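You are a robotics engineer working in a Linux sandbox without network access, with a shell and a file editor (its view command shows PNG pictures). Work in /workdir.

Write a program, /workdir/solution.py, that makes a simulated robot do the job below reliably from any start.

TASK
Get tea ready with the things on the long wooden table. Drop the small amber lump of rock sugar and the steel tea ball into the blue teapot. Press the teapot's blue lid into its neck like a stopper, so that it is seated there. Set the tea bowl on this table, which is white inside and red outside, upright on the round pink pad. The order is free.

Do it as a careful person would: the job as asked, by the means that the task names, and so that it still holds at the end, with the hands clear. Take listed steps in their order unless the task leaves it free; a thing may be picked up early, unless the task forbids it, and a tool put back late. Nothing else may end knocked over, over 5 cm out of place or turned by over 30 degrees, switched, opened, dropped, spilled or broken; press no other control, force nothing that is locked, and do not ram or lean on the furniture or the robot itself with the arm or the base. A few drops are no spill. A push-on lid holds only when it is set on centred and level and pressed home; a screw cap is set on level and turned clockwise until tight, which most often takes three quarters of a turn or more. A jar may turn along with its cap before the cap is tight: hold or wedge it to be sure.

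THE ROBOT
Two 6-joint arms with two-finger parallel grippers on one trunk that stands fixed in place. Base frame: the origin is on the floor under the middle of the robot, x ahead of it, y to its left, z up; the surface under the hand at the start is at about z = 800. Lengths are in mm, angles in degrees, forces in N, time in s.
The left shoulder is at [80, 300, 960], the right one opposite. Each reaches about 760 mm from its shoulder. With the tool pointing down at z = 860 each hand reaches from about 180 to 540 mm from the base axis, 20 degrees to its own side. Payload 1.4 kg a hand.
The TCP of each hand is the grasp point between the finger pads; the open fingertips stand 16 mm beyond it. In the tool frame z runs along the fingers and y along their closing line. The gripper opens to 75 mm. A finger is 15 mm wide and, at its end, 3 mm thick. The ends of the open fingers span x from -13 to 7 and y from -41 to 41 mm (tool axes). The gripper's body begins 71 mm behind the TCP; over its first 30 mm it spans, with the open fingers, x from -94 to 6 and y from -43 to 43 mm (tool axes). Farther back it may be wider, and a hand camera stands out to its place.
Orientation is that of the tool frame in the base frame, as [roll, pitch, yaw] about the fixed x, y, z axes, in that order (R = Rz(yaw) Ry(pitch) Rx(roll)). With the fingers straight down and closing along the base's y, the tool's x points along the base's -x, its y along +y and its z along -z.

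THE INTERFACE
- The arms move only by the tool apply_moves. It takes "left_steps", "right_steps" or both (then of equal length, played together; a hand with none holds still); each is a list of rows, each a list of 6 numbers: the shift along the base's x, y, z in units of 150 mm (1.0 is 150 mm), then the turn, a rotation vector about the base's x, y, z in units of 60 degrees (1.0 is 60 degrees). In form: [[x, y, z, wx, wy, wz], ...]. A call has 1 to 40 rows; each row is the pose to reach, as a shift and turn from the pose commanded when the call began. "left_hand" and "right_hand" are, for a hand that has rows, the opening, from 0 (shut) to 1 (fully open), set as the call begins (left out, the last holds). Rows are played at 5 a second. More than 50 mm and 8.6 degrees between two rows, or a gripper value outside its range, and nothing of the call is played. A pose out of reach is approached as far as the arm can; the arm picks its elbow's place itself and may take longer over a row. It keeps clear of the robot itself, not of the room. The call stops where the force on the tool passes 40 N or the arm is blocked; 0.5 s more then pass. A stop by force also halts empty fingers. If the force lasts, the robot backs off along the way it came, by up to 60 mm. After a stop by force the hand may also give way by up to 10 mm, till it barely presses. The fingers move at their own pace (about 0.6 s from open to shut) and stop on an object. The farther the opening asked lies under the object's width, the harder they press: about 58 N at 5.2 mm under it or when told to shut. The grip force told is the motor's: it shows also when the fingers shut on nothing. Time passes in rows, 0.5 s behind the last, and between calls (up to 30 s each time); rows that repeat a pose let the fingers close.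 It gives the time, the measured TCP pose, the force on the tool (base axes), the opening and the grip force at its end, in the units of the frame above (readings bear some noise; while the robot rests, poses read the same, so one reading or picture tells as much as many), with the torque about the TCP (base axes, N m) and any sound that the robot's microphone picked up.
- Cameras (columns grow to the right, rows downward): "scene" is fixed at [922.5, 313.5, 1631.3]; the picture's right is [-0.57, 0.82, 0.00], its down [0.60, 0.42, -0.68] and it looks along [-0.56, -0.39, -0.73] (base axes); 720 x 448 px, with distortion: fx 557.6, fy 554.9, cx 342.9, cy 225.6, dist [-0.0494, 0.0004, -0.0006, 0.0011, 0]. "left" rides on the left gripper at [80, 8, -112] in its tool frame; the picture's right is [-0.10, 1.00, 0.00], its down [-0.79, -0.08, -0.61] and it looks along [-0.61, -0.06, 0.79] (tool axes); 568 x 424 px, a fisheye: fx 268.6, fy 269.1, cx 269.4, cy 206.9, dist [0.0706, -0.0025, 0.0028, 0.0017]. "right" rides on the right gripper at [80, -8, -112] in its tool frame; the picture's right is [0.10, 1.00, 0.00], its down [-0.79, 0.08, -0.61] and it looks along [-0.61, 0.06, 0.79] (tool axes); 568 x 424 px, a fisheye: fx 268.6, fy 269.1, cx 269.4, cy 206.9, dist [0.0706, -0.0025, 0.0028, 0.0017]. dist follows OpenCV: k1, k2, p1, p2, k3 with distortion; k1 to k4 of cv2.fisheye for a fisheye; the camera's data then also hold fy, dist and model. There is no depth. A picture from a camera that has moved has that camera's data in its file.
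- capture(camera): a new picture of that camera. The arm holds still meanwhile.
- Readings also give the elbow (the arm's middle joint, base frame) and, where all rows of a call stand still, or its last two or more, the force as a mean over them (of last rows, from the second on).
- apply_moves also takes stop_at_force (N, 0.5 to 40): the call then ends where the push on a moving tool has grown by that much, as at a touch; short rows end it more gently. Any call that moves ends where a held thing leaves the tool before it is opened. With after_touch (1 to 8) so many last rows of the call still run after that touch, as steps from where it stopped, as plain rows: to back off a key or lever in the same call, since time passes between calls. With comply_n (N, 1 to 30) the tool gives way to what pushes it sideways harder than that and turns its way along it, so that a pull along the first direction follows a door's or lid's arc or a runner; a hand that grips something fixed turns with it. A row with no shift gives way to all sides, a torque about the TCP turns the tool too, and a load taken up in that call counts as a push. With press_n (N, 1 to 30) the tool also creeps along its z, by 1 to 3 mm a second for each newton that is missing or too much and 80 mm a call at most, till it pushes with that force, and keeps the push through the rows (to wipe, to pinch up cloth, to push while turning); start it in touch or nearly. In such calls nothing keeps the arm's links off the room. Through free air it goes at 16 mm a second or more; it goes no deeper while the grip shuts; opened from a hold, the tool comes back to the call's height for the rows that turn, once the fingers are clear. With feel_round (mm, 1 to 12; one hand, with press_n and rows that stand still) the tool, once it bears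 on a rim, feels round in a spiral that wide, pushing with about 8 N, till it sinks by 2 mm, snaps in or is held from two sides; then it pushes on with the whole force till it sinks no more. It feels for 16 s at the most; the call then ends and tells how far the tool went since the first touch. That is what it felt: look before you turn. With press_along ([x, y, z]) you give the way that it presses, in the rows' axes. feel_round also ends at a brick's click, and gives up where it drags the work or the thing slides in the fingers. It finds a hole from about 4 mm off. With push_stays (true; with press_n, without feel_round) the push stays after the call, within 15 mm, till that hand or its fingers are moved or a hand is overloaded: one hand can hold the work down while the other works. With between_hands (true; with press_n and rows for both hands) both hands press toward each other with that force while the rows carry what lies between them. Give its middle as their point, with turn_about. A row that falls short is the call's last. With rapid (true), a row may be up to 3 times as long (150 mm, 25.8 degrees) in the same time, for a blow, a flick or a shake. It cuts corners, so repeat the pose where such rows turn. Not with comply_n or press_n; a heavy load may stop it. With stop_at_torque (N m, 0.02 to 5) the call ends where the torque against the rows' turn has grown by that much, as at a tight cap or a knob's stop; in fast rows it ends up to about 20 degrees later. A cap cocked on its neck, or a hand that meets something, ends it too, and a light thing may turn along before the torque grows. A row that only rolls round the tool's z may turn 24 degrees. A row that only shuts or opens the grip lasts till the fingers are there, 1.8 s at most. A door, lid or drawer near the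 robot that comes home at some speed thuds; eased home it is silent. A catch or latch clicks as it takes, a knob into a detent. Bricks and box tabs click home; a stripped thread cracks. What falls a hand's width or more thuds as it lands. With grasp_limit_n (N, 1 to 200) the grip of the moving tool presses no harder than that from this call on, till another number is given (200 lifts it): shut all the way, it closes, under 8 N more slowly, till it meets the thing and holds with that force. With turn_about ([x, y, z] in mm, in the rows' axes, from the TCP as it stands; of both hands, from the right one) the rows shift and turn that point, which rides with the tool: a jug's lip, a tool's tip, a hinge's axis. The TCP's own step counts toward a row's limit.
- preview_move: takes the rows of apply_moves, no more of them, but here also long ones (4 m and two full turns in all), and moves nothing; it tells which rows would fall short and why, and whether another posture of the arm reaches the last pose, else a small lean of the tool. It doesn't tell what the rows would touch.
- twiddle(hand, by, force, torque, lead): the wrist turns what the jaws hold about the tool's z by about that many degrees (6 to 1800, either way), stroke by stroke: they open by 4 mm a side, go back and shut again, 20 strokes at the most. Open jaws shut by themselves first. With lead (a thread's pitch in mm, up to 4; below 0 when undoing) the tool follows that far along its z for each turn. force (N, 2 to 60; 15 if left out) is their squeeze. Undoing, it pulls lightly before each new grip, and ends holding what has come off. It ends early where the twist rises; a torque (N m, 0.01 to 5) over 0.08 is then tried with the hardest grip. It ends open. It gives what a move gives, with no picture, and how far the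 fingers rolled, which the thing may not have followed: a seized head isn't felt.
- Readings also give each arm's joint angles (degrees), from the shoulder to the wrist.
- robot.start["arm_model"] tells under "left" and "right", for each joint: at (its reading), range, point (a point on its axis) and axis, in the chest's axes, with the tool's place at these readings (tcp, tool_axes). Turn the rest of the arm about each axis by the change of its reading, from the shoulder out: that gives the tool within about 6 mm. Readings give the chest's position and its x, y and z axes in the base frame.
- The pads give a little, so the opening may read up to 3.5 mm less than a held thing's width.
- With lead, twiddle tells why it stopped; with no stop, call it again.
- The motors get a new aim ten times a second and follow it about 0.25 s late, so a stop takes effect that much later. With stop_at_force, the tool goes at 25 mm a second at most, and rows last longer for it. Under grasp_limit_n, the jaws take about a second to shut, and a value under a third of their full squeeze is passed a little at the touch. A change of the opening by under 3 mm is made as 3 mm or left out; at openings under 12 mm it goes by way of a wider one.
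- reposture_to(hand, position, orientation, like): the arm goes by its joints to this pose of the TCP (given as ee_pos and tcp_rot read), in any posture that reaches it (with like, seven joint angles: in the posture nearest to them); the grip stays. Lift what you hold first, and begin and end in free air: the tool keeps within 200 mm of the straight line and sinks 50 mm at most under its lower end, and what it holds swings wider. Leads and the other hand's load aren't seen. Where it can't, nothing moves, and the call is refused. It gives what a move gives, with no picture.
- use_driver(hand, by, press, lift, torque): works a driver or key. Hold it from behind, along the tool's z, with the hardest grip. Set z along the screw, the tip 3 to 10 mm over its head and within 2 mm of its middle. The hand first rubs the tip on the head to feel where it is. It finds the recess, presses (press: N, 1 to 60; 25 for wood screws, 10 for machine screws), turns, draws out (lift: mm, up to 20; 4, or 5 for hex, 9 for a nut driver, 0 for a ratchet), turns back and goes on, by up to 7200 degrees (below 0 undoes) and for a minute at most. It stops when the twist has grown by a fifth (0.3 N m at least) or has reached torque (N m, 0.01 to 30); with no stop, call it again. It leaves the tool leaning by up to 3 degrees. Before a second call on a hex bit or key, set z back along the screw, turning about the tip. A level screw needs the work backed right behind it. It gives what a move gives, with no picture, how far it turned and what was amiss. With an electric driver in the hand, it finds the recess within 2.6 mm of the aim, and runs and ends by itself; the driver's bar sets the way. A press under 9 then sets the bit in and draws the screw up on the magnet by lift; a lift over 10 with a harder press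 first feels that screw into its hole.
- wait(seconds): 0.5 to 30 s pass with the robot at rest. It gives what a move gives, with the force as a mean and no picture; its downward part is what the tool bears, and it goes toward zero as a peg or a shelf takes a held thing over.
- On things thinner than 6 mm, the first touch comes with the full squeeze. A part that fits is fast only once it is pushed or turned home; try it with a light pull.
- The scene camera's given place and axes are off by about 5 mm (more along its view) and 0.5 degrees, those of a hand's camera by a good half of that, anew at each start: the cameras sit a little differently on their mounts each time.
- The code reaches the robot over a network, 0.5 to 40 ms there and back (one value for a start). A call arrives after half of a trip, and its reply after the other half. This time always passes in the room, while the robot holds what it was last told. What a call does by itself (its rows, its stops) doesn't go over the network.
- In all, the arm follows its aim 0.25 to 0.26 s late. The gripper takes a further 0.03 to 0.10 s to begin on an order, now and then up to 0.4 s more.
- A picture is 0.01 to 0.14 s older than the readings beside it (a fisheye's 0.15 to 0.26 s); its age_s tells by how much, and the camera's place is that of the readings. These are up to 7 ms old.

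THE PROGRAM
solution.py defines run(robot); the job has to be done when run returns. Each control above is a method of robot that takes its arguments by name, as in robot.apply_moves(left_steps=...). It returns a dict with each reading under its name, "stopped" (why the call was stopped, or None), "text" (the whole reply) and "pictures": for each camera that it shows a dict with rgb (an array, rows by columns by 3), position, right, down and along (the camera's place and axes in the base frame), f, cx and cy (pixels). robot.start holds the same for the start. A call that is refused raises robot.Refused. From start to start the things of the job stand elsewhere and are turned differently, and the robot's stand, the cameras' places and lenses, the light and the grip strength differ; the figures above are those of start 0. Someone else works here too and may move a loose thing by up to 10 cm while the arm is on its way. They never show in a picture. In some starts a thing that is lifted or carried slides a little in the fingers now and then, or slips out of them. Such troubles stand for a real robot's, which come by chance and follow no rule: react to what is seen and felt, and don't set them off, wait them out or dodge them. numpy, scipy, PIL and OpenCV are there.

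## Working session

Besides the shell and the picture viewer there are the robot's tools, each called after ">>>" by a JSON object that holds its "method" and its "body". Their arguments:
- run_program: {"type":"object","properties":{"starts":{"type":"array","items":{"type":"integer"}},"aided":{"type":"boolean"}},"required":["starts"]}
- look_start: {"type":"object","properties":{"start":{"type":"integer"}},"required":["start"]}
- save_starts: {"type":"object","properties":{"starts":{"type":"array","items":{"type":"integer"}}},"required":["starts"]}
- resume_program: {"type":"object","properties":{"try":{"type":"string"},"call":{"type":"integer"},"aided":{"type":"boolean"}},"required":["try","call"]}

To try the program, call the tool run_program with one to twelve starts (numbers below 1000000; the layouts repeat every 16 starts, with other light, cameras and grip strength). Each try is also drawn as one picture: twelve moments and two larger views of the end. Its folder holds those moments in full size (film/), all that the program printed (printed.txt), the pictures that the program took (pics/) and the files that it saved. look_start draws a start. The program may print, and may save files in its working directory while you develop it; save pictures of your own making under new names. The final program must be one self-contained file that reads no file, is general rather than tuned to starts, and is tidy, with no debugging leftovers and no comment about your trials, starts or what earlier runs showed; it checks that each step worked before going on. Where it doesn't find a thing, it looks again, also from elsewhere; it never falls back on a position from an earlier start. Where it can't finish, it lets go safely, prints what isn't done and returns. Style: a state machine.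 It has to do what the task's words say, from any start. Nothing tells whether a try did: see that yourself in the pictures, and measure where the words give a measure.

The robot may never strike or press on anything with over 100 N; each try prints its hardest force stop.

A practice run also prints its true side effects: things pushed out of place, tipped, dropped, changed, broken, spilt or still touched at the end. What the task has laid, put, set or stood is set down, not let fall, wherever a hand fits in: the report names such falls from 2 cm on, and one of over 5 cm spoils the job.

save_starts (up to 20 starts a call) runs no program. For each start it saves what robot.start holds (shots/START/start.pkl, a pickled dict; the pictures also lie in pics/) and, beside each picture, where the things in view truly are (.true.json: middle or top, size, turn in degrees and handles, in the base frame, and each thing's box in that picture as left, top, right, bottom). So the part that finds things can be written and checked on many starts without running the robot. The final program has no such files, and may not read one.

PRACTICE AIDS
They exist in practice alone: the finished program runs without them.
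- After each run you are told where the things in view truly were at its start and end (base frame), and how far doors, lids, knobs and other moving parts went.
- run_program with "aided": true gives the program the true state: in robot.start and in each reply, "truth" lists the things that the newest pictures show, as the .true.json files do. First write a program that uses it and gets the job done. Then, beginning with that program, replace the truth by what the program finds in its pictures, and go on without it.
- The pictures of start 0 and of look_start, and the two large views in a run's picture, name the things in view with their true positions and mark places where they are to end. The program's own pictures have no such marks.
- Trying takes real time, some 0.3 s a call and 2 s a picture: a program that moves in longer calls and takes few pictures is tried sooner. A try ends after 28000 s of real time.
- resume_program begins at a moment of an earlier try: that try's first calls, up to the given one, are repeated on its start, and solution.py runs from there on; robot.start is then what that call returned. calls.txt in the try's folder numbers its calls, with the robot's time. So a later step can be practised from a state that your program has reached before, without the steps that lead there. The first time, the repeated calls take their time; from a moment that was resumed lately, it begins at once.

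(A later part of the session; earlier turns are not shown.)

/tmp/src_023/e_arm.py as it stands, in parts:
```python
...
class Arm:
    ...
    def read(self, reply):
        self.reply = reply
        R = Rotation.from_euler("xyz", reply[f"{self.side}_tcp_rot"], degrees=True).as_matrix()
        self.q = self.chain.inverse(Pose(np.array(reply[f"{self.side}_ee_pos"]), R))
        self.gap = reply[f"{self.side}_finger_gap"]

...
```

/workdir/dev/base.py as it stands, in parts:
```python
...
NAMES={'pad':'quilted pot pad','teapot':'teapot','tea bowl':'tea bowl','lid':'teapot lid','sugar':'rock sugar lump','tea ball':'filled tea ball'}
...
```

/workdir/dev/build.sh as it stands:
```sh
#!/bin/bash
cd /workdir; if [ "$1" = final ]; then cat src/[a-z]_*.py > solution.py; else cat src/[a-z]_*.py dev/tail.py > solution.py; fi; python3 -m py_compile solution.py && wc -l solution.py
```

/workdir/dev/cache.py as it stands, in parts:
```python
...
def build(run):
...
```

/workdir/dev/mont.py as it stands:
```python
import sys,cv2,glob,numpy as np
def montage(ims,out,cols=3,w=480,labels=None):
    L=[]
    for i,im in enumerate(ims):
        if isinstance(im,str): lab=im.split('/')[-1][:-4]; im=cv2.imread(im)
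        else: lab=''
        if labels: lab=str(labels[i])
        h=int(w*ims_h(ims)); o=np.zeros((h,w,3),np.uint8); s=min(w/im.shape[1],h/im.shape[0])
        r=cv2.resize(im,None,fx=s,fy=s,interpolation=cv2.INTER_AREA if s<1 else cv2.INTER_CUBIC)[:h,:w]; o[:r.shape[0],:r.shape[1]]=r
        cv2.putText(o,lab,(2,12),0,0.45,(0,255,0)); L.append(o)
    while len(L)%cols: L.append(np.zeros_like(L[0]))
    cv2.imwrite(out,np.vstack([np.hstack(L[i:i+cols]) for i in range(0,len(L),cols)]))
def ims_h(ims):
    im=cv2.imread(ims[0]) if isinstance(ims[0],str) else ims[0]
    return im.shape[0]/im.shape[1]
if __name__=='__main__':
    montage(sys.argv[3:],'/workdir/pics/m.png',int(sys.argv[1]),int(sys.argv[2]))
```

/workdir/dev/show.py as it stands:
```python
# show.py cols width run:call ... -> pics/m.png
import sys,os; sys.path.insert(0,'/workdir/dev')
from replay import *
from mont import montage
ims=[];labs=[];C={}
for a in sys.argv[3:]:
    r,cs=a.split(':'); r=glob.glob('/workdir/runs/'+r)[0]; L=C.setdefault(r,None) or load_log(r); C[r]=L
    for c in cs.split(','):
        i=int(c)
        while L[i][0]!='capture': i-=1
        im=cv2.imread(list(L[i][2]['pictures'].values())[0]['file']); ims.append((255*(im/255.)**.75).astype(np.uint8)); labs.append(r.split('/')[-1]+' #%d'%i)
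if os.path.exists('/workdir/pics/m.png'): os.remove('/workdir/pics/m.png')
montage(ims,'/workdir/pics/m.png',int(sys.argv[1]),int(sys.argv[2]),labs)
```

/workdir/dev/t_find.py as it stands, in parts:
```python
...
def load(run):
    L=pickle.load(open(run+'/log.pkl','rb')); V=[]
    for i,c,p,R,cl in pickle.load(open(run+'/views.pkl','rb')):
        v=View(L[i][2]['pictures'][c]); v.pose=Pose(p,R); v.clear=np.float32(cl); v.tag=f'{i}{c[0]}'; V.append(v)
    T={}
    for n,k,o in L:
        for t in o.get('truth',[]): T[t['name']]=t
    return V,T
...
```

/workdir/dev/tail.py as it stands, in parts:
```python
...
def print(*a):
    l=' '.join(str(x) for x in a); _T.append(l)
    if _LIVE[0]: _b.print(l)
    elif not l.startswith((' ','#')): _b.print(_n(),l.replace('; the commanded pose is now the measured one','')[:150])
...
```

>>> {"method": "run_program", "body": {"starts": [0,1,2,5,7,12], "aided": true}}

```text
start 0: the program ran to its end; ended at 397 s after 225 calls; force stops 0; side effects: none; picture: runs/031_start0/film.png
truly, at the start (base frame, mm): rock sugar lump middle [497.0, 245.0, 808.0], turned -77.0 degrees; teapot middle [492.0, 55.0, 858.0], turned -89.0 degrees; filled tea ball middle [381.0, 189.0, 832.0], turned 103.0 degrees; teapot lid middle [406.0, -188.0, 827.0], turned 71.0 degrees; tea bowl middle [327.0, 73.0, 827.0], turned 141.0 degrees; quilted pot pad middle [740.0, -115.0, 807.0]
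truly, at the end (base frame, mm): teapot middle [513.0, 22.0, 858.0], turned -92.0 degrees; teapot lid middle [515.0, 25.0, 931.0], turned 99.0 degrees; tea bowl middle [731.0, -113.0, 842.0], turned 111.0 degrees; quilted pot pad middle [740.0, -115.0, 807.0]
#26 Setback: injected loss
#93 Setback: injected loss
#141 Setback: injected loss
#194 Setback: injected loss
#225 END calls 226 cpu 53 MB 347

start 1: the program ran to its end; ended at 715 s after 397 calls; force stops 0; side effects: brew pot lid was dropped, not set down; brew pot lid was not pressed home; picture: runs/031_start1/film.png
truly, at the start (base frame, mm): rock sugar lump middle [526.0, 119.0, 808.0], turned -22.0 degrees; teapot middle [470.0, -130.0, 858.0], turned 90.0 degrees; filled tea ball middle [427.0, 188.0, 832.0], turned 170.0 degrees; teapot lid middle [489.0, -327.0, 827.0], turned 50.0 degrees; tea bowl middle [337.0, -71.0, 827.0], turned -90.0 degrees; quilted pot pad middle [740.0, -115.0, 807.0]
truly, at the end (base frame, mm): rock sugar lump middle [708.0, -112.0, 835.0], turned -4.0 degrees; teapot middle [483.0, -98.0, 858.0], turned 102.0 degrees; filled tea ball middle [615.0, -127.0, 833.0], turned 46.0 degrees; teapot lid middle [346.0, -286.0, 822.0], turned 49.0 degrees; tea bowl middle [716.0, -123.0, 842.0], turned -53.0 degrees; quilted pot pad middle [740.0, -115.0, 807.0]
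#28 Setback: injected loss
#46 Setback: injected loss
#80 Setback: the sugar is nowhere to be seen
#96 Setback: injected loss
#110 Setback: the right arm has stopped: out of reach
#156 Setback: the sugar is nowhere to be seen
#189 Setback: the sugar is nowhere to be seen
#210 Setback: injected loss
#216 Setback: something has moved
#236 Setback: the lid is not where it was
#242 Setback: the lid is not where it was
#391 Setback: no hand can take the lid
#392 Setback: no hand can take the lid
#393 Setback: no hand can take the lid
#394 Setback: no hand can take the lid
#395 Setback: no hand can take the lid
#396 Setback: no hand can take the lid
#397 Not done: the sugar is not known to be in the teapot.
#397 Not done: the lid is not known to be seated in the teapot's neck.
#397 END calls 398 cpu 130 MB 349

start 2: the program ran to its end; ended at 357 s after 209 calls; force stops 0; side effects: none; picture: runs/031_start2/film.png
truly, at the start (base frame, mm): rock sugar lump middle [438.0, 73.0, 808.0], turned 68.0 degrees; teapot middle [466.0, -118.0, 858.0], turned -96.0 degrees; filled tea ball middle [292.0, 78.0, 832.0], turned 172.0 degrees; teapot lid middle [571.0, -446.0, 827.0], turned -96.0 degrees; tea bowl middle [318.0, -95.0, 827.0], turned 86.0 degrees; quilted pot pad middle [740.0, -215.0, 807.0]
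truly, at the end (base frame, mm): teapot middle [475.0, -211.0, 858.0], turned -96.0 degrees; teapot lid middle [475.0, -207.0, 931.0], turned -121.0 degrees; tea bowl middle [729.0, -220.0, 842.0], turned 45.0 degrees; quilted pot pad middle [740.0, -215.0, 807.0]
#26 Setback: injected loss
#31 Setback: the tea ball lies beside the teapot
#79 Setback: injected loss
#126 Setback: injected loss
#182 Setback: injected loss
#209 END calls 210 cpu 47 MB 360

start 5: the program ran to its end; ended at 372 s after 217 calls; force stops 0; side effects: brew pot lid was dropped, not set down; brew pot lid was not pressed home; picture: runs/031_start5/film.png
truly, at the start (base frame, mm): rock sugar lump middle [477.0, 270.0, 808.0], turned -93.0 degrees; teapot middle [420.0, 29.0, 858.0], turned 90.0 degrees; filled tea ball middle [399.0, 262.0, 832.0], turned 36.0 degrees; teapot lid middle [445.0, -259.0, 827.0], turned 44.0 degrees; tea bowl middle [269.0, -73.0, 827.0], turned 171.0 degrees; quilted pot pad middle [690.0, -65.0, 807.0]
truly, at the end (base frame, mm): teapot middle [419.0, 29.0, 858.0], turned 90.0 degrees; filled tea ball middle [383.0, 19.0, 833.0], turned -39.0 degrees; teapot lid middle [487.0, -95.0, 822.0], turned 95.0 degrees; tea bowl middle [677.0, -66.0, 842.0], turned 29.0 degrees; quilted pot pad middle [696.0, -67.0, 807.0]
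#29 Setback: injected loss
#49 Setback: injected loss
#90 Setback: injected loss
#106 Setback: the lid is not in the hand
#120 Setback: the lid is not in the hand
#139 Setback: injected loss
#178 Setback: the lid is not where it was
#184 Setback: the lid is not where it was
#190 Setback: the lid is not where it was
#196 Setback: the lid is not where it was
#202 Setback: the lid is not where it was
#208 Setback: the lid is not where it was
#214 Setback: the lid is not where it was
#217 Not done: the lid is not known to be seated in the teapot's neck.
#217 END calls 218 cpu 47 MB 326

start 7: the program ran to its end; ended at 293 s after 169 calls; force stops 0; side effects: none; picture: runs/031_start7/film.png
truly, at the start (base frame, mm): rock sugar lump middle [382.0, 350.0, 808.0], turned 149.0 degrees; teapot middle [420.0, 193.0, 858.0], turned 90.0 degrees; filled tea ball middle [367.0, 425.0, 832.0], turned -147.0 degrees; teapot lid middle [437.0, -163.0, 827.0], turned 58.0 degrees; tea bowl middle [276.0, 150.0, 827.0], turned 2.0 degrees; quilted pot pad middle [690.0, 35.0, 807.0]
truly, at the end (base frame, mm): teapot middle [425.0, 192.0, 858.0], turned 91.0 degrees; teapot lid middle [425.0, 189.0, 931.0], turned 73.0 degrees; tea bowl middle [676.0, 42.0, 842.0], turned 21.0 degrees; quilted pot pad middle [690.0, 35.0, 807.0]
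#26 Setback: injected loss
#75 Setback: injected loss
#95 Setback: injected loss
#143 Setback: injected loss
#169 END calls 170 cpu 44 MB 356

start 12: the program ran to its end; ended at 442 s after 228 calls; force stops 0; side effects: piala b broken; piala b was dropped, not set down; picture: runs/031_start12/film.png
truly, at the start (base frame, mm): rock sugar lump middle [529.0, 464.0, 808.0], turned 42.0 degrees; teapot middle [520.0, 187.0, 858.0], turned 90.0 degrees; filled tea ball middle [496.0, 347.0, 832.0], turned -109.0 degrees; teapot lid middle [415.0, 12.0, 827.0], turned 178.0 degrees; tea bowl middle [390.0, 183.0, 827.0], turned 90.0 degrees; quilted pot pad middle [790.0, 235.0, 807.0]
truly, at the end (base frame, mm): teapot middle [520.0, 186.0, 858.0], turned 90.0 degrees; teapot lid middle [518.0, 184.0, 931.0], turned -155.0 degrees; tea bowl middle [-3224.0, 184552.0, -60002.0], turned -81.0 degrees; quilted pot pad middle [790.0, 235.0, 807.0]
#28 Setback: injected loss
#75 Setback: injected loss
#96 Setback: injected loss
#146 Setback: injected loss
#153 Setback: the tea bowl is not where it was
#159 Setback: the tea bowl is not where it was
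#165 Setback: the tea bowl is not where it was
#171 Setback: the tea bowl is not where it was
#177 Setback: the tea bowl is not where it was
#189 Setback: the tea bowl is not where it was
#201 Setback: the tea bowl is not where it was
#219 Setback: the tea bowl is not where it was
#225 Setback: the tea bowl is not where it was
#228 Not done: the tea bowl is not known to be upright on the pad.
#228 END calls 229 cpu 64 MB 388
```

```bash
cd /workdir && dev/build.sh
for r in runs/031_*; do echo $r; grep INJECT $r/trace.txt; done; cat > /tmp/fall.py <<'E'
exec(open('/workdir/dev/base.py').read())
import re
for run in sorted(glob.glob('/workdir/runs/'+sys.argv[1])):
    L=pickle.load(open(run+'/log.pkl','rb')); tr=open(run+'/trace.txt').read()
    for m in re.finditer(r'#(\d+) INJECT (.*) at (.*)',tr):
        for i in range(int(m[1])+3,len(L)):
            T={t['name']:t for t in L[i][2].get('truth',[])}.get(NAMES[m[2]]) if L[i][0]=='capture' else None
            if T: print(run.split('/')[-1],m[2],m[3],'->',i,T['centre'],'tilt',T['tilt']); break
E
python3 /tmp/fall.py '031_*'; python3 dev/show.py 3 560 031_start1:46,214,216 031_start5:94,97,103 031_start12:150,152,158
```

```text
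1648 solution.py
runs/031_start0
#24 INJECT tea ball at [390.4 174.  906. ]
#91 INJECT sugar at [492.8 203.7 945.7]
#139 INJECT lid at [ 448.3 -128.4  938.8]
#192 INJECT tea bowl at [470.6  61.3 991.4]
runs/031_start1
#26 INJECT tea ball at [ 442.3 -143.7  998.5]
#44 INJECT sugar at [ 441.4 -106.8 1022.6]
#94 INJECT tea bowl at [548.3 -33.7 954.5]
#208 INJECT lid at [ 470.7 -179.9  969.5]
runs/031_start12
#26 INJECT tea ball at [523.6 240.5 966. ]
#73 INJECT sugar at [ 527.4  197.6 1048.8]
#94 INJECT lid at [412.7  11.5 871. ]
#144 INJECT tea bowl at [558.3 158.6 977.4]
runs/031_start2
#24 INJECT tea ball at [ 455.8 -182.8  970.3]
#77 INJECT sugar at [478.2 -82.2 957. ]
#124 INJECT lid at [ 581.1 -321.3  936.6]
#180 INJECT tea bowl at [ 726.  -214.   868.3]
runs/031_start5
#27 INJECT tea ball at [ 401.3   36.5 1013.9]
#47 INJECT sugar at [477.4 181.4 904.2]
#88 INJECT lid at [435.3 -27.2 992.2]
#137 INJECT tea bowl at [512.5 -46.3 928.5]
runs/031_start7
#24 INJECT tea ball at [393.5 386.8 915.9]
#73 INJECT sugar at [412.2 208.8 980.1]
#93 INJECT lid at [472.7 -72.8 887.5]
#141 INJECT tea bowl at [295.7 148.9 978.8]
031_start0 tea ball [390.4 174.  906. ] -> 30 [468.0, 133.0, 814.0] tilt 120
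031_start0 sugar [492.8 203.7 945.7] -> 97 [713.0, 194.0, 808.0] tilt 0
031_start0 lid [ 448.3 -128.4  938.8] -> 145 [400.0, -132.0, 827.0] tilt 0
031_start0 tea bowl [470.6  61.3 991.4] -> 198 [431.0, 114.0, 827.0] tilt 0
031_start1 tea ball [ 442.3 -143.7  998.5] -> 31 [615.0, -127.0, 833.0] tilt 93
031_start1 sugar [ 441.4 -106.8 1022.6] -> 50 [335.0, -63.0, 819.0] tilt 169
031_start1 tea bowl [548.3 -33.7 954.5] -> 100 [535.0, -29.0, 827.0] tilt 0
031_start1 lid [ 470.7 -179.9  969.5] -> 214 [346.0, -286.0, 822.0] tilt 133
031_start12 tea ball [523.6 240.5 966. ] -> 32 [395.0, 312.0, 825.0] tilt 66
031_start12 sugar [ 527.4  197.6 1048.8] -> 78 [519.0, 189.0, 814.0] tilt 169
031_start12 lid [412.7  11.5 871. ] -> 100 [412.0, 13.0, 827.0] tilt 0
031_start12 tea bowl [558.3 158.6 977.4] -> 150 [-3224.0, 184552.0, -60002.0] tilt 95
031_start2 tea ball [ 455.8 -182.8  970.3] -> 29 [558.0, -58.0, 824.0] tilt 69
031_start2 sugar [478.2 -82.2 957. ] -> 83 [476.0, -81.0, 808.0] tilt 0
031_start2 lid [ 581.1 -321.3  936.6] -> 130 [580.0, -331.0, 827.0] tilt 1
031_start2 tea bowl [ 726.  -214.   868.3] -> 186 [717.0, -212.0, 842.0] tilt 1
031_start5 tea ball [ 401.3   36.5 1013.9] -> 32 [384.0, 22.0, 832.0] tilt 65
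031_start5 sugar [477.4 181.4 904.2] -> 53 [528.0, 182.0, 808.0] tilt 68
031_start5 lid [435.3 -27.2 992.2] -> 94 [517.0, -84.0, 825.0] tilt 149
031_start5 tea bowl [512.5 -46.3 928.5] -> 143 [527.0, 44.0, 832.0] tilt 24
031_start7 tea ball [393.5 386.8 915.9] -> 30 [530.0, 445.0, 822.0] tilt 80
031_start7 sugar [412.2 208.8 980.1] -> 78 [398.0, 175.0, 815.0] tilt 125
031_start7 lid [472.7 -72.8 887.5] -> 99 [453.0, -59.0, 827.0] tilt 0
031_start7 tea bowl [295.7 148.9 978.8] -> 147 [304.0, 169.0, 829.0] tilt 7
```

View /workdir/pics/m.png

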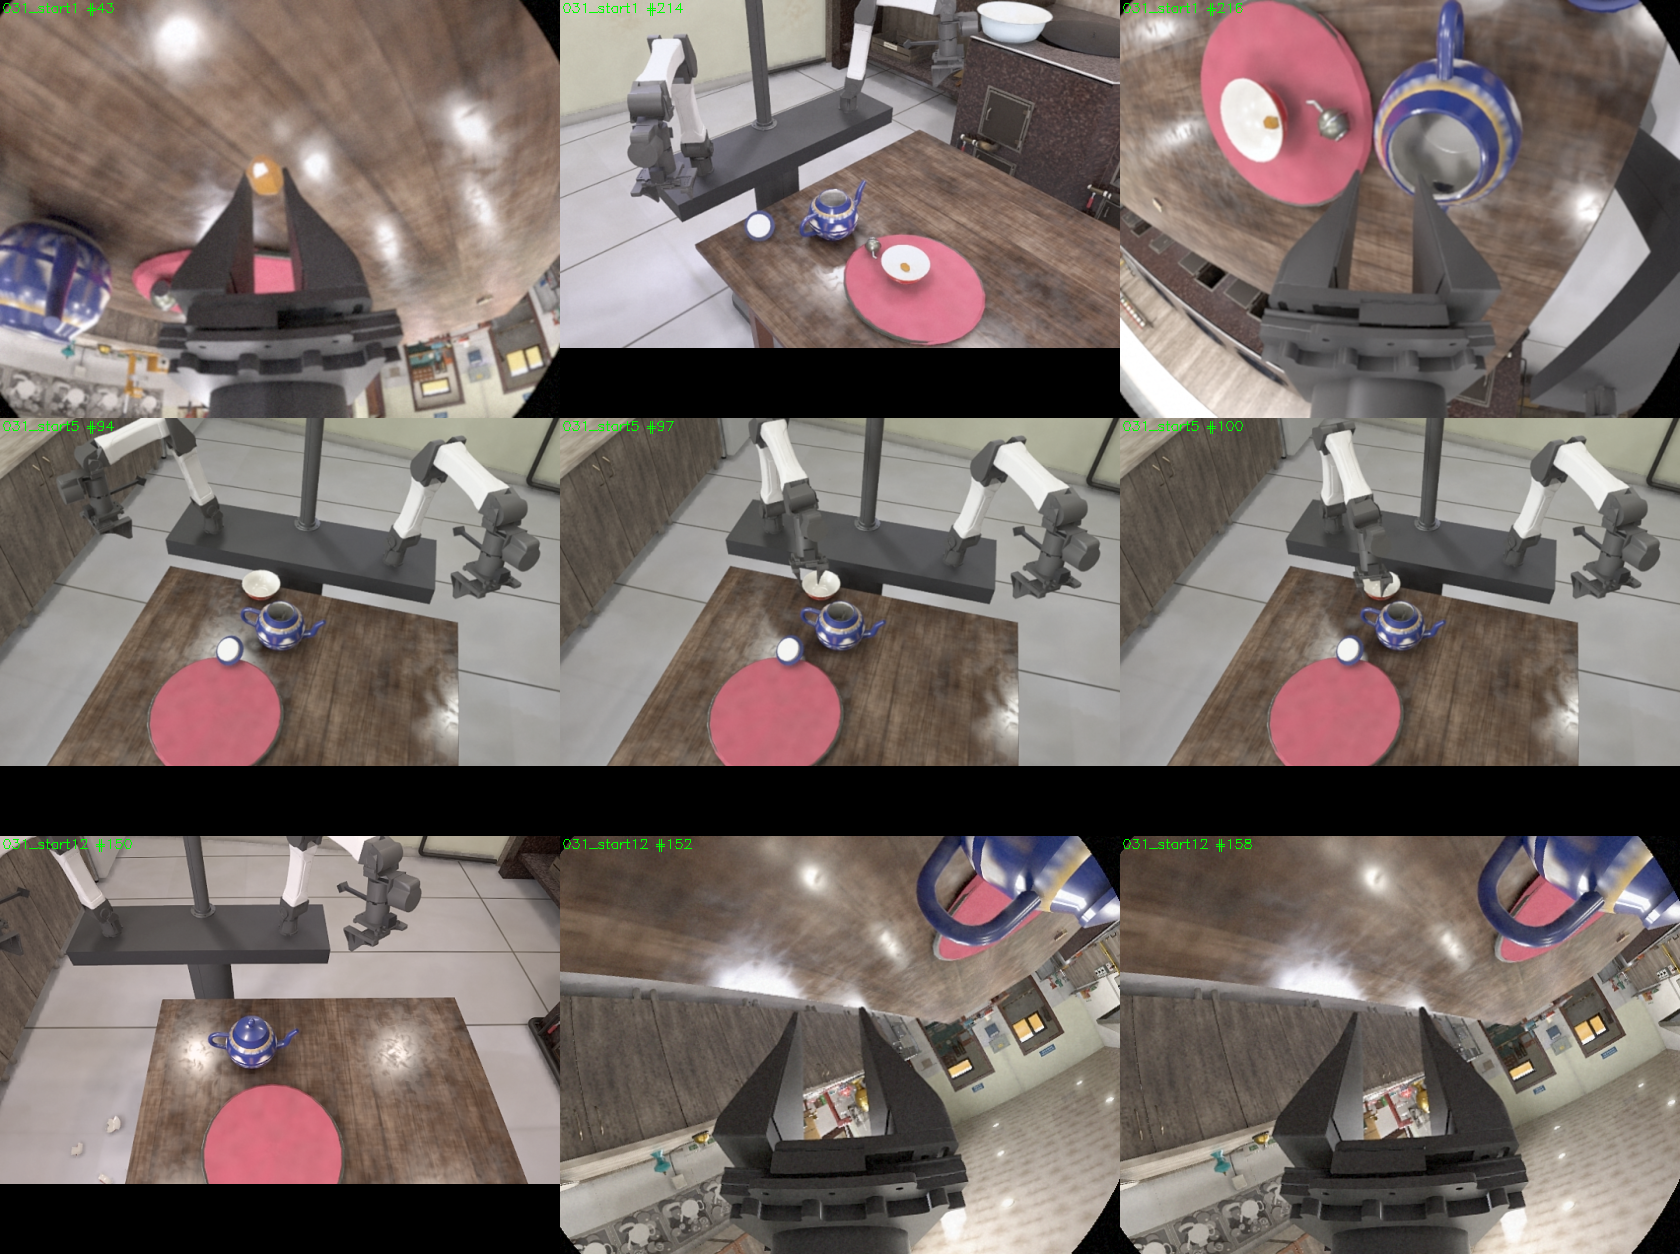

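```bash
cd /workdir && wc -l src/*.py && cat dev/build.sh
```

```text
  222 src/a_geom.py
  141 src/b_view.py
  261 src/c_atlas.py
  206 src/d_things.py
  123 src/e_arm.py
  146 src/f_world.py
  149 src/g_plan.py
  334 src/h_machine.py
 1582 total
#!/bin/bash
cd /workdir; if [ "$1" = final ]; then cat src/[a-z]_*.py > solution.py; else cat src/[a-z]_*.py dev/tail.py > solution.py; fi; python3 -m py_compile solution.py && wc -l solution.py
```

```bash
cd /workdir && cat src/g_plan.py src/h_machine.py
```

```text
# ---------------------------------------------------------------------------------------------
# Choosing poses and routes.  A plan is (cost, pose); one that cannot be done costs infinitely much.
# ---------------------------------------------------------------------------------------------

LEANS = (-16.0, -8.0, 0.0, 8.0, 16.0, 22.0, 28.0, 33.0, 38.0, 42.0, 45.0, 48.0)
RELAY_COST = 40.0
TEAPOT_SLIDE = 40.0


def cheapest(plans):
    cost, choice = min(plans, key=lambda plan: plan[0], default=(np.inf, None))
    return cost, choice if cost < np.inf else None


def holding(point, at, R):
    """The tool's pose, turned by R, that has this point at the place 'at' of the tool frame."""
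    return Pose(np.array(point, float) - R @ np.array(at, float), R)


def grasps(world, thing):
    """Plans for the tool in a thing's frame: bowl and teapot are taken by the wall, the lid by its knob."""
    if thing in (world.bowl, world.pot):
        rim, wall = ((-56, 0, 52), 22) if thing is world.bowl else ((-37, 0, Teapot.RIM), -22)
        return [((lean / 35) ** 2, holding(rim, (-4, 0, -7), facing(0, wall, roll) @ about(1, -lean)))
                for roll in (-90, 90) for lean in (0, 15, 28, 40)]
    height, at = {world.lid: (44, (-2.5, 0, 3)), world.ball: (21, (-2, 0, 2)), world.sugar: (8, (2, 0, 11))}[thing]
    return [((lean / 24) ** 2, holding((0, 0, height), at, facing(0, lean))) for lean in LEANS]


def best_turn(world, arm, foot, grasp, gap, but, held=None, prefer=None, onward=30 * UP):
    """Turn a grasp about the upright through foot for the best reach and clearance.

    The arm must also, or nearly, reach the pose drawn back for a look, and the pose shifted onward.
    """
    poses = Pose(foot, about(2, np.arange(-180.0, 180.0, 5.0))) @ grasp
    q = np.array([arm.linkage.rough_joints(each) for each in (poses, poses.backed(70), poses.shifted(onward))])
    slack = arm.chain.slack(q)
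    fit = np.flatnonzero((slack[0] > 2.5) & (slack.min(0) > -4))
    if not len(fit):
        return np.inf, None
    poses, slack, q = poses[fit], np.maximum(slack.min(0)[fit], 1.5), q[0, fit]
    room = np.minimum(world.clearance(arm, poses, gap, but, held),
                      world.clearance(arm, poses.backed(40), gap, but) + 5)
    cost = ((6 / slack) ** 2 + (8 / np.maximum(room, 0.1)) ** 2 + (q[:, 4] / 40) ** 2 + (q[:, 5] / 110) ** 2
            + (prefer(poses) if prefer else 0))
    return cheapest((cost[i], poses[i]) for i in np.flatnonzero(room > 3.5))


def plan_drop(world, arm, thing, held):
    """The pose from which a held thing drops into the teapot by the shortest way."""
    centre, plans = held.place([0, 0, thing.outlines[0].height]), []
    for lean, height in itertools.product(range(0, 51, 10), (-6, 6, 18)):
        grasp = holding((0, 0, Teapot.RIM + height), centre, facing(0, lean))
        cost, pose = best_turn(world, arm, world.pot.pose.p, grasp, thing.width + 2, (thing,), thing.hull(held))
        plans.append((cost + (lean / 40) ** 2 + ((height + 6) / 14) ** 2, pose))
    return cheapest(plans)


def plan_standing(world, arm, thing, held, places, costs):
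    """The pose at which a held thing stands upright at one of these places, apart from the other things."""
    for x, y, _, radius, _ in (tube for other in world.standing((thing, world.pad)) for tube in other.tubes()):
        costs = np.where(apart(places, np.array([x, y, 0])) > radius + thing.radius + 20, costs, np.inf)
    plans = []
    for i in np.argsort(costs):
        if costs[i] < cheapest(plans)[0]:
            cost, pose = best_turn(world, arm, places[i], held.inverse(), thing.opening, (thing,))
            plans.append((cost + costs[i], pose))
    return cheapest(plans)


def plan_delivery(world, arm, thing, held):
    """The pose at which a held thing is where it is to go; the bowl as near the pad's middle as can be."""
    if thing is world.lid:
        return best_turn(world, arm, world.pot.seat, held.inverse(), thing.opening, (thing,))
    if thing is not world.bowl:
        return plan_drop(world, arm, thing, held)
    middle, short = world.pad.pose.p + Pad.TOP * UP, np.arange(0, 101, 10)
    inward = unit((arm.chain.root - middle) * [1, 1, 0])
    return plan_standing(world, arm, thing, held, middle + np.outer(short, inward), (short / 20) ** 2)


def plan_parking(world, arm, thing, held):
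    """The pose at which a held thing stands on the bare table, if possible between the arms."""
    span = [other.pose.p[1] for other in world.standing()] + [arm.pose.p[1]]
    places = box(np.arange(300, 541, 40), np.arange(min(span), max(span) + 1, 40), [TABLE])
    if world.pad.pose is not None:
        places = places[apart(places, world.pad.pose.p) > world.pad.radius + thing.radius]
    return plan_standing(world, arm, thing, held, places, (apart(places, np.array([380, 0, 0])) / 60) ** 2)


def askew(poses, thing):
    """By how much the fingers' closing line is off the line across a thing."""
    off = angle_between(poses.R[..., 1] * [1, 1, 0], thing.pose.R[:, 1])
    return np.minimum(off, 180 - off)


def plan_pick(world, thing):
    """The arm and the pose for taking a thing, so that it can be brought to its place or to the other arm."""
    def square(poses):
        return np.minimum((askew(poses, thing) / 10) ** 2, 3 + ((90 - askew(poses, thing)) / 8) ** 2)

    plans = []
    for arm, (extra, grasp) in itertools.product(world.arms, grasps(world, thing)):
        cost, pose = best_turn(world, arm, thing.pose.p, grasp, thing.opening, (thing,),
                               prefer=square if thing is world.sugar else None)
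        if cost + extra < cheapest(plans)[0]:
            onward = min(plan_delivery(world, arm, thing, grasp.inverse())[0], RELAY_COST)
            plans.append((cost + extra + onward, (arm, pose)))
    return cheapest(plans)


def plan_slide(world):
    """The arm, the pose and the shift for sliding the teapot to where it has most room."""
    pot, plans = world.pot, []
    tubes, shifts = np.array(pot.tubes()), TEAPOT_SLIDE * circle(24)
    gaps = [apart(tubes[:, :3] + shifts[:, None], other.pose.p) - tubes[:, 3] - other.radius
            for other in world.standing((pot,))]
    shift = shifts[np.argmax(np.min(gaps, (0, 2)))]
    for arm, (extra, grasp) in itertools.product(world.arms, grasps(world, pot)):
        cost, pose = best_turn(world, arm, pot.pose.p, grasp, pot.opening, (pot,), onward=shift,
                               prefer=lambda poses: (askew(poses, pot) / 30) ** 6)
        plans.append((cost + extra, (arm, pose, shift)))
    return cheapest(plans)


def route(world, arm, goal):
    """Joint angles that lead to a pose: up, across and down, as high as things demand."""
    rises = (0, 30, 65, 105, 150, 200)
    up, down = ([arm.linkage.joints(pose.shifted(rise * UP)) for rise in rises] for pose in (arm.pose, goal))
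    load = arm.load.hull(arm.held) if arm.load else None
    plans = []
    for first, last in sorted(itertools.product(range(len(rises)), repeat=2), key=sum):
        corners = [arm.q] + up[1:first + 1] + down[last::-1]
        path = np.vstack([np.linspace(a, b, int(np.abs(b - a).max() / 2) + 1, endpoint=False)
                          for a, b in zip(corners, corners[1:])] + corners[-1:])
        poses = [arm.linkage.true_pose(q) for q in path]
        poses = Pose(np.array([pose.p for pose in poses]), np.array([pose.R for pose in poses]))
        room = world.clearance(arm, poses, max(arm.gap, 1), (arm.load,), load)
        needed = np.minimum(25, np.minimum(room[0] + 0.2 * length(poses.p - poses.p[0]),
                                           room[-1] + 0.2 * length(poses.p - poses.p[-1])) - 2)
        if room.min() >= min(room[0] - 1, room[-1] - 1, 4):
            plans.append((max((needed - room).max(), 0), path))
            if plans[-1][0] == 0:
                break
    if not plans:
        raise Setback(f"no free way for the {arm.side} hand")
    return cheapest(plans)[1]


# ---------------------------------------------------------------------------------------------
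# The state machine
# ---------------------------------------------------------------------------------------------

class TeaMaker:
    """Each state is a method that does one step, checks it, and returns the next state.

    survey -> choose -> search | fetch
    fetch -> make_room | carry
    carry -> drop -> confirm_drop | seat -> press | set_down | park, each of which leads back to choose
    A setback in any state leads to recover.
    """

    # Stations of the left hand (point, azimuth, lean); the right hand's are their mirror images.
    REST = ((300, 480, 1010), 35, 10)
    LOOKOUTS = (((350, 180, 1010), -20, 4), ((480, 200, 1020), -15, 18))
    MORE_LOOKOUTS = (((440, 440, 1000), 15, 8), ((560, 330, 1010), 0, 25), ((570, 60, 1020), -25, 25),
                     ((400, 0, 1010), -45, 0), ((310, 260, 1000), -10, -15))
    MOST_SETBACKS = 10
    MOST_DELIVERIES = 4
    PRESS = 38.0

    def __init__(self, robot):
        self.robot = robot
        self.world = world = World(robot)
        self.jobs = {world.ball: "in the teapot", world.sugar: "in the teapot",
                     world.lid: "seated in the teapot's neck", world.bowl: "upright on the pad"}
        self.done = set()
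        self.setbacks = Counter()
        self.deliveries = 0
        self.room_made = False
        self.thing = self.arm = self.goal = None

    def run(self):
        state = self.survey
        while state and self.setbacks[self.thing] < 2 * self.MOST_SETBACKS:
            try:
                state = state()
            except (Setback, self.robot.Refused) as setback:
                print(f"Setback: {setback}")
                self.setbacks[self.thing] += 1
                state = self.recover
        for thing, place in self.jobs.items():
            if thing not in self.done:
                print(f"Not done: the {thing.name} is not known to be {place}.")

    # Helpers

    @property
    def target(self):
        return self.world.pad if self.thing is self.world.bowl else self.world.pot

    def next_thing(self):
        """The thing to deal with next: the lid waits for the teapot's filling, a stubborn thing for the others."""
        world = self.world
        left = [thing for thing in self.jobs if thing not in self.done and self.setbacks[thing] < self.MOST_SETBACKS]
        if world.lid in left and (world.ball in left or world.sugar in left):
            left.remove(world.lid)
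        return min(left, key=lambda thing: self.setbacks[thing] // 3, default=None)

    def travel(self, arm, goal, gap=None):
        arm.follow(route(self.world, arm, goal), 28 if arm.load else 40, gap)

    def travel_to(self, arm, station):
        point, azimuth, lean = station
        self.travel(arm, Pose(arm.mirror * point, facing(azimuth * arm.mirror[1], lean)), FULL_GAP)

    def find_again(self, thing, leeway=15):
        """Look for a thing near its last place.  Returns the hand's view and how far that place was off."""
        world, before = self.world, thing.pose
        view = world.look(self.arm)
        if not (world.locate(thing, [view], 130) and apart(thing.pose.p, before.p) < leeway):
            thing.pose = before
            if not world.locate(thing, [view, world.overview()], 130):
                if thing is self.thing:
                    thing.forget()
                raise Setback(f"the {thing.name} is not where it was")
            if apart(thing.pose.p, before.p) > leeway:
                raise Setback(f"the {thing.name} has moved")
        return view, thing.pose.p - before.p

    def approach(self, thing, goal):
        """Bring the open fingers round a thing, looking at it again and again on the way.

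        In the last look the fingers hide part of it, so that one only checks that it is still there.
        """
        world, arm, planned = self.world, self.arm, thing.pose
        self.travel(arm, goal.backed(80), thing.opening)
        view, shift = self.find_again(thing)
        if world.refresh(view, (thing,)):
            raise Setback("something has moved")
        if 20 < angle_between(thing.pose.R[:, 0], planned.R[:, 0]) < 160:
            raise Setback(f"the {thing.name} lies at another angle")
        arm.settle(goal.shifted(shift).backed(40), 4)
        self.find_again(thing)
        seen, goal = thing.pose, goal.shifted(thing.pose.p - planned.p)
        arm.settle(goal)
        self.find_again(thing)
        thing.pose = seen
        arm.settle(goal)

    def check_grip(self):
        if not self.arm.holds:
            raise Setback(f"the {self.thing.name} is not in the hand")

    def check_load(self, view, place, aside, above, tilt):
        """Measure the load in the view; it must stand on this place to within these limits."""
        self.check_grip()
        self.world.measure_load(self.arm, view)
        pose = self.arm.load_pose
        if apart(pose.p, place) > aside or pose.p[2] - place[2] > above or angle_between(pose.R[:, 2], UP) > tilt:
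            raise Setback(f"the {self.thing.name} does not sit right")

    def level_at(self, place):
        """The tool's pose at which the load, turned as it is, stands upright at this place."""
        return Pose(place, self.arm.load_pose.levelled().R) @ self.arm.held.inverse()

    def lower_onto(self, place):
        """Lower the load gently, and again if the joints' friction has left it hanging."""
        for _ in range(3):
            self.arm.glide(self.level_at(place).shifted(-2 * UP), 5)
            if self.arm.load_pose.p[2] < place[2] + 5:
                break

    def let_go(self, gap):
        self.arm.grip(gap)
        self.arm.load = None

    def leave_standing(self):
        """Let go of the load where it stands, and draw back."""
        arm, thing = self.arm, self.thing
        thing.pose, thing.found = Pose(arm.load_pose.p, arm.load_pose.levelled().R), True
        self.let_go(thing.opening)
        arm.glide(arm.pose.backed(70))

    def stand(self, place):
        """Lower the load onto a place until it rests there, and leave it."""
        arm = self.arm
        arm.settle(self.level_at(place).shifted(12 * UP), 2.5)
        self.lower_onto(place)
        self.check_load(self.world.look(arm), place, 20, 6, 15)
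        self.leave_standing()
        self.find_again(self.thing)

    # States

    def survey(self):
        """Look over the table with both hands and the scene camera, and find everything."""
        world, shots = self.world, []
        for arm in world.arms:
            arm.glide(Pose(np.r_[arm.pose.p[:2], max(arm.pose.p[2], TABLE + 155)], arm.pose.R), 25, FULL_GAP)
            for station in self.LOOKOUTS:
                self.travel_to(arm, station)
                shots.append((world.capture(arm.side), arm, arm.q))
            self.travel_to(arm, self.REST)
        scene = world.overview()
        views = world.calibrate(scene, shots)
        for thing in world.things:
            world.locate(thing, views + [scene])
        return self.choose

    def choose(self):
        """Draw back, see whether anything has moved, and go on with what is left."""
        world = self.world
        if self.arm:
            self.travel_to(self.arm, self.REST)
            self.arm = None
        scene = world.overview()
        world.refresh(scene)
        if world.bowl in self.done and not world.bowl_is_on_pad:
            self.done.remove(world.bowl)
        self.thing = self.next_thing()
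        if self.thing is None:
            return None
        return self.fetch if world.find((self.target, self.thing), [scene]) else self.search

    def search(self):
        """Look from more places for the next thing and for where it is to go."""
        world = self.world
        for self.arm in world.arms:
            views = []
            for station in self.LOOKOUTS + self.MORE_LOOKOUTS:
                self.travel_to(self.arm, station)
                views = views[-1:] + [world.look(self.arm)]
                if world.find((self.target, self.thing), views):
                    return self.choose
            self.travel_to(self.arm, self.REST)
        self.setbacks[self.thing] += self.MOST_SETBACKS // 3
        raise Setback(f"the {(self.thing if self.target.found else self.target).name} is nowhere to be seen")

    def fetch(self):
        """Take the thing and lift it, unless the teapot has to make room for that first."""
        world, thing = self.world, self.thing
        choice = plan_pick(world, thing)[1]
        if choice is None and not self.room_made and apart(thing.pose.p, world.pot.pose.p) < 130 + thing.radius:
            return self.make_room
        if choice is None:
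            raise Setback(f"no hand can take the {thing.name}")
        self.arm, goal = choice
        self.approach(thing, goal)
        arm, self.deliveries = self.arm, 0
        arm.load, arm.held = thing, arm.pose.inverse() @ thing.pose
        thing.forget()
        arm.grip(0, grasp_limit_n=thing.squeeze)
        self.check_grip()
        arm.glide(arm.pose.shifted(35 * UP))
        self.check_grip()
        return self.carry

    def make_room(self):
        """Slide the teapot by its rim, once and only a little, away from a thing that lies too close to it."""
        pot, choice = self.world.pot, plan_slide(self.world)[1]
        if choice is None:
            raise Setback("no hand can move the teapot")
        self.arm, goal, shift = choice
        self.approach(pot, goal)
        arm, self.room_made = self.arm, True
        arm.grip(0, grasp_limit_n=pot.squeeze)
        goal = arm.pose.shifted(shift + 2 * UP)
        for _ in range(2):
            arm.glide(goal, 5)
        arm.grip(pot.opening)
        pot.pose = pot.pose.shifted(shift)
        arm.glide(arm.pose.backed(70))
        self.find_again(pot, TEAPOT_SLIDE)
        return self.choose

    def carry(self):
        """Plan the way on: to the load's place, or to the table if this hand does not get it there."""
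        world, arm, thing = self.world, self.arm, self.thing
        world.measure_load(arm, world.look(arm))
        self.check_grip()
        self.deliveries += 1
        self.goal = plan_delivery(world, arm, thing, arm.held)[1]
        if self.goal is None or self.deliveries > self.MOST_DELIVERIES:
            return self.park
        return {world.lid: self.seat, world.bowl: self.set_down}.get(thing, self.drop)

    def drop(self):
        """Bring the load into the teapot's mouth and let it go."""
        world, arm, thing = self.world, self.arm, self.thing
        self.travel(arm, self.goal.backed(70).shifted(15 * UP))
        goal = self.goal.shifted(self.find_again(world.pot)[1])
        arm.glide(goal.shifted(25 * UP))
        arm.settle(goal, 2.5)
        self.find_again(world.pot, 8)
        self.check_grip()
        self.let_go(max(arm.gap + 10, 34))
        arm.glide(goal.shifted(25 * UP))
        arm.glide(goal.backed(70).shifted(15 * UP), gap=FULL_GAP)
        return self.confirm_drop

    def confirm_drop(self):
        """What has left the hand over the teapot's mouth is inside, unless it shows on the table around."""
        world = self.world
        view = world.look(self.arm)
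        self.travel_to(self.arm, self.REST)
        self.arm = None
        if world.locate(self.thing, [view, world.overview()], 220, world.pot):
            raise Setback(f"the {self.thing.name} lies beside the teapot")
        self.done.add(self.thing)
        return self.choose

    def seat(self):
        """Set the lid into the teapot's neck, centred and level.

        At a touch the soft wrist gives way toward where the fingers point, so the aim is a little short.
        """
        world, arm = self.world, self.arm
        short = -5 * self.goal.R[:, 2] * [1, 1, 0]
        self.travel(arm, self.goal.backed(60).shifted(15 * UP))
        for above in (28, 15, 15):
            world.measure_load(arm, self.find_again(world.pot)[0])
            self.check_grip()
            arm.settle(self.level_at(world.pot.seat + short + above * UP), 1.2)
        self.lower_onto(world.pot.seat + short)
        self.check_load(self.find_again(world.pot)[0], world.pot.seat, 10, 7, 8)
        return self.press

    def press(self):
        """Press the lid home, and see that it stays there."""
        world, arm = self.world, self.arm
        force = self.PRESS * (0.25 * arm.pose.R[:, 2] * [1, 1, 0] - UP)
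        if max(arm.exert(force)[2] for _ in range(2)) < 0.6 * self.PRESS:
            raise Setback("the lid could not be pressed firmly")
        self.check_load(world.look(arm), world.pot.seat, 12, 8, 10)
        self.leave_standing()
        if not (world.pot.is_covered(world.look(arm)) or world.pot.is_covered(world.overview())):
            world.lid.forget()
            raise Setback("the lid is not on the teapot")
        self.done.add(world.lid)
        return self.choose

    def set_down(self):
        """Stand the bowl on the pad."""
        world, arm = self.world, self.arm
        self.travel(arm, self.goal.shifted(35 * UP))
        world.measure_load(arm, self.find_again(world.pad, 25)[0])
        self.stand((self.goal @ arm.held).p * [1, 1, 0] + (TABLE + Pad.TOP) * UP)
        if not world.bowl_is_on_pad:
            raise Setback("the tea bowl is not on the pad")
        self.done.add(world.bowl)
        return self.choose

    def park(self):
        """Stand the load on a free part of the table, from where either hand can take it anew."""
        world, arm = self.world, self.arm
        goal = plan_parking(world, arm, self.thing, arm.held)[1]
        if goal is None:
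            raise Setback(f"there is no free place for the {self.thing.name}")
        place = (goal @ arm.held).p
        self.travel(arm, goal.shifted(35 * UP))
        self.stand(place)
        self.setbacks[self.thing] += 1
        return self.choose

    def recover(self):
        """Get clear of whatever is near the hand, then go on with the load or start anew."""
        world, arm = self.world, self.arm
        if arm is None:
            return self.choose if world.atlas else self.survey
        if arm.holds:
            arm.glide(arm.pose.shifted(min(25, max(TABLE + 230 - arm.pose.p[2], 1)) * UP))
            return self.carry
        over_mouth = arm.load in (world.ball, world.sugar) and apart(arm.load_pose.p, world.pot.pose.p) < Teapot.MOUTH
        if arm.load or arm.gap < 10:
            self.let_go(arm.load.width + 10 if arm.load else world.pot.opening)
        arm.glide(arm.pose.backed(60).shifted(25 * UP * over_mouth))
        return self.confirm_drop if over_mouth else self.choose


def run(robot):
    cv2.setNumThreads(1)
    TeaMaker(robot).run()
```

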